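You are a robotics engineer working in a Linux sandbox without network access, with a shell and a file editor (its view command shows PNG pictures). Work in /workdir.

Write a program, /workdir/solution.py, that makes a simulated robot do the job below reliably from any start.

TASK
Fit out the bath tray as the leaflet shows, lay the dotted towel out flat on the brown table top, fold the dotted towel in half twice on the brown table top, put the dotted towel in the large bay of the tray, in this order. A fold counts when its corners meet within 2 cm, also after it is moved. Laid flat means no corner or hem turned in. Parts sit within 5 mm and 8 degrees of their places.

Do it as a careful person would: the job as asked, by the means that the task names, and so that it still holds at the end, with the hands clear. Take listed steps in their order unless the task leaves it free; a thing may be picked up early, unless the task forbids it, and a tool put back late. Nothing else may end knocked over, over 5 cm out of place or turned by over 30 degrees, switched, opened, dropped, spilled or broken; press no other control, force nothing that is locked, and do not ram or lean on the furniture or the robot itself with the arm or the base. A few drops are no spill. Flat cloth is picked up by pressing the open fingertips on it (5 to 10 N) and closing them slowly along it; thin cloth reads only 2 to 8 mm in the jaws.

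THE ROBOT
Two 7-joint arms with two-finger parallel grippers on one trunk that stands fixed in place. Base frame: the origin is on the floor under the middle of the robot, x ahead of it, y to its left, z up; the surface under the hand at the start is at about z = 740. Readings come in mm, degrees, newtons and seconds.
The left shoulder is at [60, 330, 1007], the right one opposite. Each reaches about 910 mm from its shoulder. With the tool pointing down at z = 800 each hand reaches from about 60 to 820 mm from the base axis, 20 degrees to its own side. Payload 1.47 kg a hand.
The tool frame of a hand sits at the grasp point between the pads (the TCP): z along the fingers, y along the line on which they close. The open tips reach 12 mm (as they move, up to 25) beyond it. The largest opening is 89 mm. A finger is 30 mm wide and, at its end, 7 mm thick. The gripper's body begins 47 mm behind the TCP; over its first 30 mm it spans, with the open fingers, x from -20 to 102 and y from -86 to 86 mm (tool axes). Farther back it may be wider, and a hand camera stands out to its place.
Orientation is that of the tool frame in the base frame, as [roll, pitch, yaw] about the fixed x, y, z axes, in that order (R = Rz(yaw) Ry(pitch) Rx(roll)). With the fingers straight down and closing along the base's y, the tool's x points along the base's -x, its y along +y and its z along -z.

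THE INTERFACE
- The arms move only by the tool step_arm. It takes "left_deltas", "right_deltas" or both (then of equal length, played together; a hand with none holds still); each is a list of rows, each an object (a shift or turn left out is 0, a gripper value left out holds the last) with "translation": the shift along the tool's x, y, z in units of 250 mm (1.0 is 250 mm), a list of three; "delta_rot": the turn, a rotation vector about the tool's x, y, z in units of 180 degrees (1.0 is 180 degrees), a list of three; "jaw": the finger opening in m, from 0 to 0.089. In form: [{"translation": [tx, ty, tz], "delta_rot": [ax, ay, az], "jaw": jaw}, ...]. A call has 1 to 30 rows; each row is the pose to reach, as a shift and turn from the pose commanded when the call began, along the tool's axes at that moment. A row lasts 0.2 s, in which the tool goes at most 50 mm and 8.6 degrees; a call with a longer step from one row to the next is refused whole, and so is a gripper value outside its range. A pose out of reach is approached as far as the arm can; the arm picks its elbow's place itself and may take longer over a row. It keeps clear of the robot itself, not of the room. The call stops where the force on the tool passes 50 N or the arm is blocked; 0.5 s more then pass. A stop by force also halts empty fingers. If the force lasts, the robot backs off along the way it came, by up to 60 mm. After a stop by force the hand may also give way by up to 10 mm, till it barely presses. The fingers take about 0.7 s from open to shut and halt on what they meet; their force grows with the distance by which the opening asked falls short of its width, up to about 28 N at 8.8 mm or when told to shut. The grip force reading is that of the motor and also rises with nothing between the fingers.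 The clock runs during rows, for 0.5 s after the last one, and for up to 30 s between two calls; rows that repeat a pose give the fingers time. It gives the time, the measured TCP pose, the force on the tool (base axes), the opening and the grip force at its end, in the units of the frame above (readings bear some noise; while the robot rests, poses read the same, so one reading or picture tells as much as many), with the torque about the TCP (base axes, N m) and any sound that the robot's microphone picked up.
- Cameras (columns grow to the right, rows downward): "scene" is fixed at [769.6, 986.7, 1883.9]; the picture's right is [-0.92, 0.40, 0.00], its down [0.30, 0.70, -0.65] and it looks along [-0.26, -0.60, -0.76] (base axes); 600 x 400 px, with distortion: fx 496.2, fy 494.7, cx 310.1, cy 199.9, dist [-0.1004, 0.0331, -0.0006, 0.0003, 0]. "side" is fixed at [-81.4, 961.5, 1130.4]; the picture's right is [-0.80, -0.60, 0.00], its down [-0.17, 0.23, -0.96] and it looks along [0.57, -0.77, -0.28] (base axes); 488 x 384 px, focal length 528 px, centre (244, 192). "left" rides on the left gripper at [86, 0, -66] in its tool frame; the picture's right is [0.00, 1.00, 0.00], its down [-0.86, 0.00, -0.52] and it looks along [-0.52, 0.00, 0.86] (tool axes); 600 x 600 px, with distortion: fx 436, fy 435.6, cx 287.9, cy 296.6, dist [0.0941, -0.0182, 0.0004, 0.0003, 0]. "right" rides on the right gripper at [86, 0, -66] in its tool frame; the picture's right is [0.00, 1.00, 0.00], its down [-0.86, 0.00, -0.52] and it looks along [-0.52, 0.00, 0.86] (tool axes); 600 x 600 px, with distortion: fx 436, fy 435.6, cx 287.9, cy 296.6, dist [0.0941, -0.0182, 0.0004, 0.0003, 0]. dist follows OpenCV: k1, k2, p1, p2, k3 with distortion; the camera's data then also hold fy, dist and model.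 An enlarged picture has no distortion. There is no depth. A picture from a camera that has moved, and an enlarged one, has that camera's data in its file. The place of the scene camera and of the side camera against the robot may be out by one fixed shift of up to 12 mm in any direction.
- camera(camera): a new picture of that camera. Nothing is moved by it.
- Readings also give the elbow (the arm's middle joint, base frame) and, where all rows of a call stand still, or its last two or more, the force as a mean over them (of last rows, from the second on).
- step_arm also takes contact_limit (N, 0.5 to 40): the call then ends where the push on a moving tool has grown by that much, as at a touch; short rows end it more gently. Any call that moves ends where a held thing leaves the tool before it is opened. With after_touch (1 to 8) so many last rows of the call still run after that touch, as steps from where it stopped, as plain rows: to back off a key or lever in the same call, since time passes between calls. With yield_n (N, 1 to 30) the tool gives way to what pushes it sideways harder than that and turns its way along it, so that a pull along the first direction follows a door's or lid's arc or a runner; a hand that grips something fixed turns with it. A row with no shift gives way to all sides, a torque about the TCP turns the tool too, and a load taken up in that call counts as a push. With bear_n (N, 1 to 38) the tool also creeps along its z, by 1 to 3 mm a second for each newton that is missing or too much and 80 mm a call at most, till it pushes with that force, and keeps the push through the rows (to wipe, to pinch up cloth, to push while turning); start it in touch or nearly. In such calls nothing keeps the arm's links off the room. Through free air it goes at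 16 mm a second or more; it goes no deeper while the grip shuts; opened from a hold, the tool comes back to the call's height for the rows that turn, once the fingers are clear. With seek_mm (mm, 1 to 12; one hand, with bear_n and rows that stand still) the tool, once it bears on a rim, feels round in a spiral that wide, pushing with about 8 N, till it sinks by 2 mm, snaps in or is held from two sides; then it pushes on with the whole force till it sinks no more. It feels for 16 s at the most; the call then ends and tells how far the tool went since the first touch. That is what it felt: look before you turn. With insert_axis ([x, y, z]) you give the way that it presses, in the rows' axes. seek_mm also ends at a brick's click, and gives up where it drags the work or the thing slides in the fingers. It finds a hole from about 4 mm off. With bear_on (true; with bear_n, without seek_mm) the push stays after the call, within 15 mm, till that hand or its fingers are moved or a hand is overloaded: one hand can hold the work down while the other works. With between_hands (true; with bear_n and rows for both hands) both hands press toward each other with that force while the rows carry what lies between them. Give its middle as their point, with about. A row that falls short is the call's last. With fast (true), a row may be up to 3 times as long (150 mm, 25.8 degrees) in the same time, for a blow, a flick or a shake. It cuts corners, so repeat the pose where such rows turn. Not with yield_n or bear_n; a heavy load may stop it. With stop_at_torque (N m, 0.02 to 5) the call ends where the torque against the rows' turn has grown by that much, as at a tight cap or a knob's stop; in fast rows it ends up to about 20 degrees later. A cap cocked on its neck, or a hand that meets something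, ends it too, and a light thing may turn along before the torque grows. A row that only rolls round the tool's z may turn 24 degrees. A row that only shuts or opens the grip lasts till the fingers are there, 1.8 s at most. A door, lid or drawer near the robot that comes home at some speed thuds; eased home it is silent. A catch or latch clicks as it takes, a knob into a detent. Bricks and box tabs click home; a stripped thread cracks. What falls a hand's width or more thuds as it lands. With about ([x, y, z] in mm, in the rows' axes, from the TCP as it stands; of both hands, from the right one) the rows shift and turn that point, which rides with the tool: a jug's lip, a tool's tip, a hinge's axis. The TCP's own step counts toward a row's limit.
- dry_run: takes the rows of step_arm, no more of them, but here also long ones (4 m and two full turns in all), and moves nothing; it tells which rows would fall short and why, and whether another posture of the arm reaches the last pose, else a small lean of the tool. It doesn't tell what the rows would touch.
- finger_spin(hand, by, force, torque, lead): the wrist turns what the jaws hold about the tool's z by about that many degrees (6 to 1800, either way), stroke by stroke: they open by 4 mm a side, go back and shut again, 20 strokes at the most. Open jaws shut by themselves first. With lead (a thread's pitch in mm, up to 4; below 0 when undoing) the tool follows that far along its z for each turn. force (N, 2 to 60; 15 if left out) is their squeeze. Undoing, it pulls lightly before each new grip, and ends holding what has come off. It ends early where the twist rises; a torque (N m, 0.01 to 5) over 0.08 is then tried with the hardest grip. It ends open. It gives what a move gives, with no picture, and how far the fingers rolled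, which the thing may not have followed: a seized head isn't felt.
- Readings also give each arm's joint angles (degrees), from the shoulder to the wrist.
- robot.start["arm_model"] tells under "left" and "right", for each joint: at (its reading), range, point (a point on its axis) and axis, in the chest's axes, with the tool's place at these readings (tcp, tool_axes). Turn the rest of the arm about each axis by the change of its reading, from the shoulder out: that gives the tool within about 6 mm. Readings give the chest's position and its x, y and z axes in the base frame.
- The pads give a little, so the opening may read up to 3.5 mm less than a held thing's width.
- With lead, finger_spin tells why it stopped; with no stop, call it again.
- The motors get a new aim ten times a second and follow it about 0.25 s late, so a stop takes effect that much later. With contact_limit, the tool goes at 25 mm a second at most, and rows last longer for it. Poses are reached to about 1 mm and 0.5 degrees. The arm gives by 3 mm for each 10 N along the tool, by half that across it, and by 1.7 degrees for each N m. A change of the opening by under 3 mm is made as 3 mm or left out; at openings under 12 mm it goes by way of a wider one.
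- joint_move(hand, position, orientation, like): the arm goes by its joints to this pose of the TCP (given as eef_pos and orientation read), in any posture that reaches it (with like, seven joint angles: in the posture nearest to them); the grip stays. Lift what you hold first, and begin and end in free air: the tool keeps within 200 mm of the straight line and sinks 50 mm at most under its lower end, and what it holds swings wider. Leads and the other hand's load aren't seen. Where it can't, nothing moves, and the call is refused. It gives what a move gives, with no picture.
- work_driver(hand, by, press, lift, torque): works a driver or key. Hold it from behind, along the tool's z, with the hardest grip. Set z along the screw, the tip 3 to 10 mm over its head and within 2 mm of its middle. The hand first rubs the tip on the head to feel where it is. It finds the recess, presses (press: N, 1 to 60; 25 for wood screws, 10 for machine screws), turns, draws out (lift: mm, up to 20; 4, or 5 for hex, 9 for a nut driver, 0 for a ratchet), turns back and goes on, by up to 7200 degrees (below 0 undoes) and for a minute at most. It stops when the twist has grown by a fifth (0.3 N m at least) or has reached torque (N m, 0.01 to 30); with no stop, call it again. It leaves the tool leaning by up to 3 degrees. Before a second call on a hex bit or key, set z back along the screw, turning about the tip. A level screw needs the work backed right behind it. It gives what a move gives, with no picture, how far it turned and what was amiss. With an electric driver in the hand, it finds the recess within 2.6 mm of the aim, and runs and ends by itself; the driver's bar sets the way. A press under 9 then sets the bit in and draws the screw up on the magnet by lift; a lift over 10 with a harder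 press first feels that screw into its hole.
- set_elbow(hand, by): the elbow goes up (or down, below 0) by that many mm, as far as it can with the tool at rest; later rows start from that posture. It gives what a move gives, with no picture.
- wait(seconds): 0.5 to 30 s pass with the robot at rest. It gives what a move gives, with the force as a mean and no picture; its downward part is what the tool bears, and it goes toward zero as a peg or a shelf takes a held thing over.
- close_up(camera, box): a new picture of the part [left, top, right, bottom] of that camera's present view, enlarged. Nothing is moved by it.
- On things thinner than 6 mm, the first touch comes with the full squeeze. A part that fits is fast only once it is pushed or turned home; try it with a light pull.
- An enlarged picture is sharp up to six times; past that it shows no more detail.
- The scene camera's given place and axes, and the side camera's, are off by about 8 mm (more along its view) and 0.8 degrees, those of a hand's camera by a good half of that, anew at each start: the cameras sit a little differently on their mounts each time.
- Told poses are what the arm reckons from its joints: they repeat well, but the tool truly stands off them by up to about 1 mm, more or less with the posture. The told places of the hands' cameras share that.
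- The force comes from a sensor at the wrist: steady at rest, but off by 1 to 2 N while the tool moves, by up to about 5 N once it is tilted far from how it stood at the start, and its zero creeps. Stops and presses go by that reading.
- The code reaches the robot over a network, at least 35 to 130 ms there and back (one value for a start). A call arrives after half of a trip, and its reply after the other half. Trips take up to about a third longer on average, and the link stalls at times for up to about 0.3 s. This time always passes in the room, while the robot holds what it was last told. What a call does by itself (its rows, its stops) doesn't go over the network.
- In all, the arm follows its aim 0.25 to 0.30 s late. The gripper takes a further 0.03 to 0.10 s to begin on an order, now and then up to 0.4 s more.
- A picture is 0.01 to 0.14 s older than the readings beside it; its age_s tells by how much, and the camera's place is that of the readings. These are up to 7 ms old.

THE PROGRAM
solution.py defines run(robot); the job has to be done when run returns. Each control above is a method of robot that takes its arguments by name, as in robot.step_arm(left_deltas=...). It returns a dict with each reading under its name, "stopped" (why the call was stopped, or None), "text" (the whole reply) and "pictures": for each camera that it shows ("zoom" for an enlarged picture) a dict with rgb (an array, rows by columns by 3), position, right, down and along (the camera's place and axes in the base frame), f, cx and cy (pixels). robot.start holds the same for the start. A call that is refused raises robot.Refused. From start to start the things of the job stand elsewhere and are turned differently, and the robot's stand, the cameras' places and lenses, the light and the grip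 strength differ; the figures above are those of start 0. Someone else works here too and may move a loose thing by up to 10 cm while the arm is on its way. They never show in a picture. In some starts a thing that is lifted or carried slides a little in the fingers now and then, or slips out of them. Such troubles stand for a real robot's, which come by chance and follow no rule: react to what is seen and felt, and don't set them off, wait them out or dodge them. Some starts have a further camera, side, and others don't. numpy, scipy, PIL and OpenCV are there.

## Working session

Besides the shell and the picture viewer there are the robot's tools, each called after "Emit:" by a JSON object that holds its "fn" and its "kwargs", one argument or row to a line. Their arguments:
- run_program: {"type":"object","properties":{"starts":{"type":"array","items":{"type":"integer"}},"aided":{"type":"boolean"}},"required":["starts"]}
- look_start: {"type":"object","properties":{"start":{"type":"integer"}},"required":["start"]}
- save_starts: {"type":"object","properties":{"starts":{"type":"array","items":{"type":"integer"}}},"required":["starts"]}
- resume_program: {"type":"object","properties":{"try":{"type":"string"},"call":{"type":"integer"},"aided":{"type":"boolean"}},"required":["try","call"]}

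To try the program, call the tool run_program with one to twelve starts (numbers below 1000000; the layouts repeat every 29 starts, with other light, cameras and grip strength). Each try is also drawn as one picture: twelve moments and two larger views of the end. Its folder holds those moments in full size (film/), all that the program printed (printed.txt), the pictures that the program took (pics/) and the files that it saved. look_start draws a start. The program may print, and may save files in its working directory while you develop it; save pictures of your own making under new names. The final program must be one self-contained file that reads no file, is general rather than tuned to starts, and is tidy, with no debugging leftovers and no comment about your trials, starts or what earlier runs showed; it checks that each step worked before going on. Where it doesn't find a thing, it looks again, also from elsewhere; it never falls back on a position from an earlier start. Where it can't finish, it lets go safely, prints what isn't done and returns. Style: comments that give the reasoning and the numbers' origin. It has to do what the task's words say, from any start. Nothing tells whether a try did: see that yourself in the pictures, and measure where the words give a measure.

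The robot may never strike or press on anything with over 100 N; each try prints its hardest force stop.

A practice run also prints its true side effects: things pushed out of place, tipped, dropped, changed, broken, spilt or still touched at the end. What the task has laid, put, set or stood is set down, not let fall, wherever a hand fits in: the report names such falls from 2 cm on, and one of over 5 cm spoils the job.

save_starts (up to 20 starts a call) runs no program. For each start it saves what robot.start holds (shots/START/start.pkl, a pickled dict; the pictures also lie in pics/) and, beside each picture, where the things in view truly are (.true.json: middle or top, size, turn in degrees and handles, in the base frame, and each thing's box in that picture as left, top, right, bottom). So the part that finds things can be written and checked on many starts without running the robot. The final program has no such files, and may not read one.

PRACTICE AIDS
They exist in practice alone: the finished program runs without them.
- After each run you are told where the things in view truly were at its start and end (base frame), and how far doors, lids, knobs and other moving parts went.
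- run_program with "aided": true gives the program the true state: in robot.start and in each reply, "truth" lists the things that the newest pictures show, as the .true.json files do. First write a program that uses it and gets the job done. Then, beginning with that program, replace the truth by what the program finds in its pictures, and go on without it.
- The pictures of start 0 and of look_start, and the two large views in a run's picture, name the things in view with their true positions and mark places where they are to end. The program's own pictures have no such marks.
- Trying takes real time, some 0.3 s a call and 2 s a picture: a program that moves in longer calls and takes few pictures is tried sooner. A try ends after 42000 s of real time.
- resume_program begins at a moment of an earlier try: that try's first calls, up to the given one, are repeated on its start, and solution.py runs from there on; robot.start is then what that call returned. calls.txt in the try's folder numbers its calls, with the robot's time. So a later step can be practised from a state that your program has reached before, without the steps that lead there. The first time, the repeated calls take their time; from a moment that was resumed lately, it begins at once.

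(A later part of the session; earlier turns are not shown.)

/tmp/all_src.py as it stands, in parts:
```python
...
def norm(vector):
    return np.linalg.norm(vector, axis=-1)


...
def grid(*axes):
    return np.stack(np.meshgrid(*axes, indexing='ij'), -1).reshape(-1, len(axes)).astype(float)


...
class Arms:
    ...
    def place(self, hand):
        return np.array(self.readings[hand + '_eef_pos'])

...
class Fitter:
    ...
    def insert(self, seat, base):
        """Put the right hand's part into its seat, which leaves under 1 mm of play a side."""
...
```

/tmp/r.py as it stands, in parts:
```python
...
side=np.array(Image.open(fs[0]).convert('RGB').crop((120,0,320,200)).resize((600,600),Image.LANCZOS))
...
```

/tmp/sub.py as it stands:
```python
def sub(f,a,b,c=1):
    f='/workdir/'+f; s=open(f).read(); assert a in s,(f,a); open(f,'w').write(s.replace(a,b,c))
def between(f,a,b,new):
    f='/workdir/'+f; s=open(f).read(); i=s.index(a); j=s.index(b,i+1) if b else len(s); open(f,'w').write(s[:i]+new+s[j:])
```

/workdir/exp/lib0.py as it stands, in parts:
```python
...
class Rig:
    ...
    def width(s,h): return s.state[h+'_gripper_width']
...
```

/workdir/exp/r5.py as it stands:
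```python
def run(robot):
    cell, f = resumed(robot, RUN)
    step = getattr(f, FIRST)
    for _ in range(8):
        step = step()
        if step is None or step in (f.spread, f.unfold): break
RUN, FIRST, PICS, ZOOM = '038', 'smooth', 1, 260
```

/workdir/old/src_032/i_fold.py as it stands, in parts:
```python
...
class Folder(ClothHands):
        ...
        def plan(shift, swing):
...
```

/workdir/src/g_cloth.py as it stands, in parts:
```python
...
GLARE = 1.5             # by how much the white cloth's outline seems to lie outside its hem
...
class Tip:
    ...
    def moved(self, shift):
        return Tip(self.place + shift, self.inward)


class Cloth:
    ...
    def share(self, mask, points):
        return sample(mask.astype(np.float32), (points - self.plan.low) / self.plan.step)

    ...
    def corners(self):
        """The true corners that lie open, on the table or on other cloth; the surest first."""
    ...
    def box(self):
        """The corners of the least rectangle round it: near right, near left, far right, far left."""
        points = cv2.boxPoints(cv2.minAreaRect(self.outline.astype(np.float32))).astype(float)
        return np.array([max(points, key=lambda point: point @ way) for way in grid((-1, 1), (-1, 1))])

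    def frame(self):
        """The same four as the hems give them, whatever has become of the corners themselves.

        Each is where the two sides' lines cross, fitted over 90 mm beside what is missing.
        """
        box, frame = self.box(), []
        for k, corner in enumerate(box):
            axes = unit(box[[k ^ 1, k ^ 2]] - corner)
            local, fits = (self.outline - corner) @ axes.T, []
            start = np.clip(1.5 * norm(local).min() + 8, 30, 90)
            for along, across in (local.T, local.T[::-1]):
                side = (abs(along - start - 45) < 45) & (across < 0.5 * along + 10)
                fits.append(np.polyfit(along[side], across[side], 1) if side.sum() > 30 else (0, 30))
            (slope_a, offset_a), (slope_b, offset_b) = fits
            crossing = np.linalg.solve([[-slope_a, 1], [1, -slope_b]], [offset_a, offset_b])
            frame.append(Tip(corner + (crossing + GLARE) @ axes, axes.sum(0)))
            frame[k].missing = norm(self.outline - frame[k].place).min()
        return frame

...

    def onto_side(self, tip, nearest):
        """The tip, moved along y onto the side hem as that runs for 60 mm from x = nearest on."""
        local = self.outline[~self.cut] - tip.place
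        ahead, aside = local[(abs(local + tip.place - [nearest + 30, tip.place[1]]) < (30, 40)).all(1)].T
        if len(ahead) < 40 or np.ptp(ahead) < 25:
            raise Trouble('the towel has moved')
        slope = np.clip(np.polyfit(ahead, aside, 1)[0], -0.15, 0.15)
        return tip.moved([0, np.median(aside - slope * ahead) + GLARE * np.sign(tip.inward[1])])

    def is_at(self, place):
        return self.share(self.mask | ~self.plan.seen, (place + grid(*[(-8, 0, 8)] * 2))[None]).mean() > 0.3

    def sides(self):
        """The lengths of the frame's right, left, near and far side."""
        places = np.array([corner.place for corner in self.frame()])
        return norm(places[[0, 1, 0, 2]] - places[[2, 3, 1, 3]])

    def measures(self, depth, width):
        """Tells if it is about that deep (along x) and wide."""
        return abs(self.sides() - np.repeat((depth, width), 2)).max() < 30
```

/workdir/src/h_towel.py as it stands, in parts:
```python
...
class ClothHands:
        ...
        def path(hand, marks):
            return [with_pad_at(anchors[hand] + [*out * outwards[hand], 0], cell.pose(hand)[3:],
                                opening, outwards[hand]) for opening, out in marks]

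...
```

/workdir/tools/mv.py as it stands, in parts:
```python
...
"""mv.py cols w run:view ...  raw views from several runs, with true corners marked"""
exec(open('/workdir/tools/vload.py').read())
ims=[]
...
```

```bash
cd /workdir && python3 /tmp/t4.py strip | cut -c1-260; grep -h -A14 "> take_by_faces.*a90" runs/047_*/log.txt runs/04[456]_*/log.txt | grep -E "step_ r16" | sed -E 's/.*(r16 \[[^]]*\]).*( w[0-9.]+).*/\1\2/' | head -30
```

```text
038:232:68 [166 174 405 413] || gap30 m16 true 24,3 -2,17 seen -2,17(1.00) || gap160 m2 true 111,-112 0,0 seen 1,1(0.99) -3,-35(0.64)
038:232:71 [166 169 407 416] || gap30 m17 true 24,4 -2,18 seen -2,17(1.00) || gap159 m1 true 109,-112 -2,-1 seen -1,1(0.94) -3,-36(0.65) -2,-57(0.68)
038:234:65 [154 140 419 415] || gap6 m4 true 0,7 -2,9 seen -1,7(0.90) -5,37(0.66) || gap14 m1 true 4,-7 -6,2 seen -6,-56(0.83) 5,-2(0.84) 43,2(0.65) 29,-27(0.62)
038:234:66 [154 140 418 415] || gap6 m4 true 0,7 -2,9 seen -1,7(0.90) -12,56(0.62) -8,30(0.63) || gap14 m1 true 5,-6 -5,3 seen -6,-56(0.84) 43,2(0.66) 5,-1(0.85)
038:234:67 [155 140 418 415] || gap6 m3 true 0,7 -2,9 seen -1,7(0.92) -5,37(0.63) || gap14 m1 true 4,-6 -6,3 seen -6,-56(0.84) 5,-1(0.84) 43,2(0.67) 35,-44(0.63)
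038:235:65 [164 148 426 409] || gap9 m21 true 12,16 21,17 seen -10,55(0.63) || gap32 m18 true 29,-1 1,-13 seen 26,0(0.63) 49,0(0.65)
038:235:68 [165 148 404 417] || gap9 m20 true 13,16 22,18 seen -10,55(0.64) || gap41 m1 true 25,-1 -15,-0 seen -16,-6(0.81) 48,11(0.72) 5,-44(0.67)
038:235:71 [166 125 418 418] || gap9 m20 true 12,14 21,17 seen -6,32(0.64) -10,54(0.64) || gap47 m30 true -32,-53 9,-43 seen 33,-43(0.79) 52,-30(0.71)
038:236:71 [169 170 409 415] || gap31 m12 true 31,-1 4,7 seen 5,34(0.67) 31,34(0.63) || gap27 m22 true 16,-17 32,2 seen 13,-18(0.68) 46,-16(0.66)
038:237:73 [181 175 404 408] || gap54 m38 true 4,40 45,5 seen 4,39(1.00) 46,6(0.67) || gap36 m23 true 10,-21 33,7 seen 36,4(0.65) 8,-40(0.80)
038:237:74 [181 174 403 408] || gap54 m38 true 4,39 45,4 seen 4,39(1.00) 45,6(0.68) || gap36 m23 true 10,-21 33,7 seen 7,-41(0.80) 36,4(0.64)
038:238:72 [158 154 404 409] || gap18 m9 true 12,9 13,1 seen 6,4(0.97) -4,26(0.62) -1,54(0.68) || gap5 m2 true 2,-5 6,-6 seen 2,1(0.98) -8,-36(0.64)
038:238:75 [158 152 398 415] || gap18 m10 true 11,11 12,3 seen 6,6(0.98) -4,27(0.63) -1,55(0.66) 28,-1(0.64) || gap8 m3 true -2,-8 2,-14 seen -4,-1(0.96) -8,-59(0.74) 20,-52(0.89) 54,5(0.69) 46,-27(0.69)
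038:238:78 [158 152 377 419] || gap18 m10 true 11,11 12,3 seen 6,5(0.98) -4,27(0.63) -1,55(0.76) 28,-1(0.67) || gap5 m2 true -0,-4 -1,-3 seen -1,-46(0.86) 22,-36(0.78) 34,0(0.75)
038:240:73 [157 159 409 409] || gap11 m1 true 2,-0 -2,10 seen -1,8(0.95) 0,32(0.73) || gap5 m3 true 1,-5 3,-2 seen -0,-5(0.99) -5,-50(0.76) -5,-28(0.66)
038:242:67 [161 169 425 414] || gap3 m9 true 5,9 2,10 seen 2,1(0.76) -8,23(0.63) -8,51(0.73) || gap37 m18 true 28,-2 -3,-20 seen -6,-57(0.86) -5,-35(0.77)
038:242:68 [162 170 425 414] || gap3 m9 true 5,9 2,10 seen 3,2(0.77) -8,23(0.62) -8,52(0.67) || gap37 m18 true 28,-1 -3,-19 seen -4,-35(0.81) -6,-56(0.62)
038:242:69 [162 169 425 414] || gap3 m9 true 6,10 3,11 seen 3,1(0.77) -7,23(0.63) -7,51(0.75) || gap37 m18 true 28,-1 -3,-19 seen -5,-35(0.77) -6,-56(0.76)
038:243:74 [159 158 410 416] || gap14 m5 true 1,7 12,1 seen 12,-2(0.74) 10,55(0.71) 8,35(0.69) || gap23 m2 true 7,-12 3,3 seen -8,-53(0.65) 3,-6(0.98)
038:243:77 [159 156 389 420] || gap14 m5 true 1,7 11,0 seen 11,-3(0.77) 7,34(0.69) || gap37 m3 true 23,-13 -1,1 seen -4,-54(0.71) -3,-15(0.95) 39,1(0.65)
038:243:80 [159 157 388 421] || gap14 m4 true -1,6 10,0 seen 11,-3(0.78) 8,55(0.67) 6,34(0.65) || gap34 m2 true 21,-8 -1,-5 seen -2,-11(0.99) -4,-37(0.62)
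038:245:81 [161 161 408 411] || gap21 m8 true 1,16 8,-2 seen 1,12(1.00) 24,41(0.83) || gap7 m7 true 7,-10 3,-4 seen 4,-5(0.94) -5,-26(0.66) -5,-54(0.79)
043:240:10 [159 159 410 414] || gap11 m1 true 3,2 5,-1 seen 1,-2(1.00) -4,50(0.63) || gap4 m1 true -1,0 0,0 seen -2,1(1.00) -5,-38(0.64)
044:240:10 [159 159 410 416] || gap11 m1 true 2,5 2,-0 seen 0,-0(1.00) -4,50(0.62) || gap5 m0 true 0,1 0,-0 seen -1,1(1.00) -4,-38(0.67)
045:240:10 [158 159 409 416] || gap11 m1 true 2,3 1,-1 seen 0,-1(1.00) -4,49(0.65) || gap5 m0 true 1,0 1,0 seen -0,1(1.00) -4,-38(0.69)
046:240:631 [157 160 413 415] || gap14 m2 true 3,5 -1,0 seen 1,0(0.98) -3,49(0.69) -2,20(0.74) || gap14 m0 true 0,-2 3,-10 seen 0,2(1.00) -5,-40(0.72)
047:270:122 [158 151 404 414] || gap3 m4 true 4,6 2,4 seen 5,2(0.99) 1,39(0.64) || gap9 m5 true 0,-11 -2,-18 seen 0,-8(0.76) -3,-33(0.65) 4,-57(0.72)
047:271:100 [157 158 408 414] || gap23 m2 true 18,9 -3,1 seen 1,8(0.72) || gap23 m1 true 4,-18 0,1 seen -2,1(0.90) 2,-40(0.64)
047:272:238 [160 158 414 414] || gap31 m1 true 24,21 -0,1 seen 7,-1(1.00) 31,-10(0.81) 3,26(0.70) 57,-3(0.74) 5,55(0.72) || gap4 m2 true 2,-1 -2,-2 seen 1,1(0.99) -5,-37(0.68) -5,-57(0.66)
047:277:61 [159 160 407 417] || gap18 m1 true 14,5 -3,0 seen 26,41(0.69) || gap10 m1 true 6,-1 -3,2 seen -0,0(0.93) 5,-50(0.70)
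047:283:62 [158 160 412 414] || gap7 m2 true -0,-0 3,5 seen -4,-0(1.00) -4,37(0.68) || gap8 m4 true 4,-5 3,-8 seen 2,-2(1.00) -3,-27(0.69) -3,-54(0.62)
047:283:144 [165 171 410 417] || gap43 m1 true 37,15 0,-3 seen 1,-3(0.80) 22,-6(0.90) 21,14(0.76) 20,52(0.68) || gap25 m5 true 27,-7 2,-6 seen 25,0(0.84) 18,-39(0.73)
047:287:68 [158 158 413 416] || gap6 m0 true -2,4 -1,-1 seen -2,3(1.00) -4,39(0.67) || gap2 m3 true 0,-2 1,-3 seen 0,-0(0.82) -6,-48(0.63)
047:287:90 [158 161 409 417] || gap5 m1 true -2,1 1,3 seen -1,0(1.00) -4,24(0.65) -2,52(0.69) || gap3 m3 true -0,-2 2,-1 seen -1,1(0.85) -6,-36(0.63)
047:287:117 [160 159 408 415] || gap13 m3 true 2,14 2,2 seen 2,3(0.65) -3,36(0.69) 0,59(0.65) || gap4 m2 true 1,-1 1,-1 seen 0,2(0.90) -1,-35(0.67)
047:288:58 [159 159 411 417] || gap5 m1 true -1,3 2,6 seen -0,-4(1.00) -4,36(0.65) -3,57(0.64) || gap7 m3 true 2,-3 2,-3 seen 3,-0(1.00) -5,-51(0.63)
047:288:87 [158 157 408 417] || gap4 m0 true 0,1 0,4 seen -1,-3(0.80) -4,34(0.65) || gap18 m6 true 8,-10 -4,-5 seen -5,-26(0.82) -6,-53(0.62)
047:288:131 [159 158 407 419] || gap8 m3 true 0,5 4,0 seen -0,5(0.79) -3,50(0.68) || gap25 m3 true 12,-13 2,-0 seen 0,-13(0.95) -4,-51(0.68)
047:290:71 [158 157 410 415] || gap6 m2 true -2,1 2,4 seen -2,-2(1.00) -5,36(0.63) || gap4 m2 true -4,-3 -0,-3 seen -5,-1(1.00) -7,-24(0.63)
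047:290:103 [160 158 408 416] || gap2 m1 true 0,2 0,3 seen -1,0(0.99) -5,36(0.64) -3,57(0.65) || gap4 m0 true 1,-3 -2,-1 seen 0,1(1.00) -2,-51(0.65) -2,-26(0.66)
r16 [374.3,-40.9,765.7,0.3,-0.2,45.0] w2.4
r16 [224.8,60.9,765.5,-0.2,-0.1,44.9] w1.9
r16 [374.5,-25.6,765.9,0.0,-0.2,45.1] w1.6
r16 [371.3,83.0,827.8,-180.3,-0.2,0.1] w0.0
r16 [313.4,89.7,826.0,-180.0,-0.2,0.1] w0.0
r16 [315.4,91.4,824.9,-179.9,0.1,0.0] w0.0
r16 [367.7,81.7,826.6,-180.0,-0.1,0.1] w0.0
r16 [315.3,88.2,824.3,-180.1,-0.0,-0.5] w0.0
r16 [313.2,85.4,826.1,-179.9,-0.0,0.0] w0.0
r16 [369.1,80.6,824.8,-180.1,-0.1,-0.2] w0.0
r16 [277.5,50.1,765.2,0.2,-0.2,45.1] w1.7
r16 [379.4,-390.6,1019.0,-70.7,0.1,0.1] w88.8
r16 [371.5,-37.3,765.1,-0.0,-0.1,45.2] w2.4
r16 [371.9,-38.8,765.4,0.3,-0.2,44.9] w2.4
r16 [371.0,-39.5,765.2,0.0,0.3,45.1] w3.1
```

```bash
cd /workdir && cat tools/sub.py && cat > /tmp/e1.py <<'EOF'
import sys; sys.path.insert(0,'/workdir/tools')
from sub import sub, between
G,H,I='/workdir/src/g_cloth.py','/workdir/src/h_towel.py','/workdir/src/i_fold.py'
# ---- reading
between(G,'    def onto_side(self, tip, nearest):','    def is_at(','''    def onto_side(self, tip, nearest):
        """The tip, moved along y onto the side hem if that shows for 60 mm from x = nearest on."""
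        points = self.outline[~self.cut]
        beside = (abs(points - [nearest + 30, tip.place[1]]) < (30, 40)).all(1)
        ahead, aside = (points[beside] - tip.place).T
        if len(ahead) < 40 or np.ptp(ahead) < 25:
            return tip
        slope = np.clip(np.polyfit(ahead, aside, 1)[0], -0.15, 0.15)
        return tip.moved([0, np.median(aside - slope * ahead) + GLARE * np.sign(tip.inward[1])])

''')
s=open(G).read(); s=s[:s.index('    def is_at(')]+'''    def is_at(self, place):
        points = place + grid((-8, 0, 8), (-8, 0, 8))
        return self.share(self.mask | ~self.plan.seen, points[None]).mean() > 0.3

    def stagger(self, corner):
        """How far the top layer's own corner is from this corner of the frame."""
        return min((norm(each.place - corner.place) for each in self.corners()), default=np.inf)


def sides(frame):
    """The lengths of a frame's right, left, near and far side."""
    places = np.array([corner.place for corner in frame])
    return norm(places[[0, 1, 0, 2]] - places[[2, 3, 1, 3]])


def misfit(frame, depth, width):
    """By how much its worst side is off that depth (along x) and width."""
    return abs(sides(frame) - np.repeat((depth, width), 2)).max()
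'''
open(G,'w').write(s)
sub(G,'''"""The corners of the least rectangle round it: near right, near left, far right, far left."""''','''"""The least rectangle round it: its near right, near left, far right, far left corner."""''')
sub(G,'''        return np.array([max(points, key=lambda point: point @ way) for way in grid((-1, 1), (-1, 1))])''','''        return points[(points @ grid((-1, 1), (-1, 1)).T).argmax(0)]''')
sub(G,'''                fits.append(np.polyfit(along[side], across[side], 1) if side.sum() > 30 else (0, 30))''','''                enough = side.sum() > 30
                fits.append(np.polyfit(along[side], across[side], 1) if enough else (0, 30))''')
EOF
python3 - <<'EOF'
import inspect,sys
sys.path.insert(0,'/workdir/tools')
EOF
python3 /tmp/e1.py && tail -30 src/g_cloth.py; grep -n "sides()\|measures(" src/*.py tools/*.py exp/g1.py exp/r.py exp/r5.py | cut -c1-140
```

```text
def sub(f,a,b,c=1):
    f='/workdir/'+f; s=open(f).read(); assert a in s,(f,a); open(f,'w').write(s.replace(a,b,c))
def between(f,a,b,new):
    f='/workdir/'+f; s=open(f).read(); i=s.index(a); j=s.index(b,i+1) if b else len(s); open(f,'w').write(s[:i]+new+s[j:])
src/g_cloth.py:198:    def measures(self, depth, width):
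src/g_cloth.py:200:        return abs(self.sides() - np.repeat((depth, width), 2)).max() < 30
src/i_fold.py:289:        slacks = [SHORT, SHORT, LONG, LONG] - cloth.sides()
src/i_fold.py:291:            return self.unfold if cloth.measures(SHORT / 2, LONG) else self.spread
src/i_fold.py:370:        if not cloth.measures(SHORT / 2, LONG):
src/i_fold.py:441:        crosswise = cloth.measures(SHORT / 2, LONG / 2)
src/i_fold.py:442:        if not crosswise and not cloth.measures(LONG / 2, SHORT / 2):
tools/dev.py:76:_wrap(Folder, 'overview', lambda s, r, *a: print('TOP', r.plan.view, f'area {r.area / LONG / SHORT:.3f}', _tw(), 'frame', npTraceback (most recent call last):
  File "/tmp/e1.py", line 5, in <module>
    between(G,'    def onto_side(self, tip, nearest):','    def is_at(','''    def onto_side(self, tip, nearest):
    ~~~~~~~^^^^^^^^^^^^^^^^^^^^^^^^^^^^^^^^^^^^^^^^^^^^^^^^^^^^^^^^^^^^^^^^^^^^^^^^^^^^^^^^^^^^^^^^^^^^^^^^^^^^^^
            """The tip, moved along y onto the side hem if that shows for 60 mm from x = nearest on."""
            ^^^^^^^^^^^^^^^^^^^^^^^^^^^^^^^^^^^^^^^^^^^^^^^^^^^^^^^^^^^^^^^^^^^^^^^^^^^^^^^^^^^^^^^^^^^
    ...<7 lines>...
    
    
    ''')
    ^^^^
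  File "/workdir/tools/sub.py", line 4, in between
    f='/workdir/'+f; s=open(f).read(); i=s.index(a); j=s.index(b,i+1) if b else len(s); open(f,'w').write(s[:i]+new+s[j:])
                       ~~~~^^^
FileNotFoundError: [Errno 2] No such file or directory: '/workdir//workdir/src/g_cloth.py'
```

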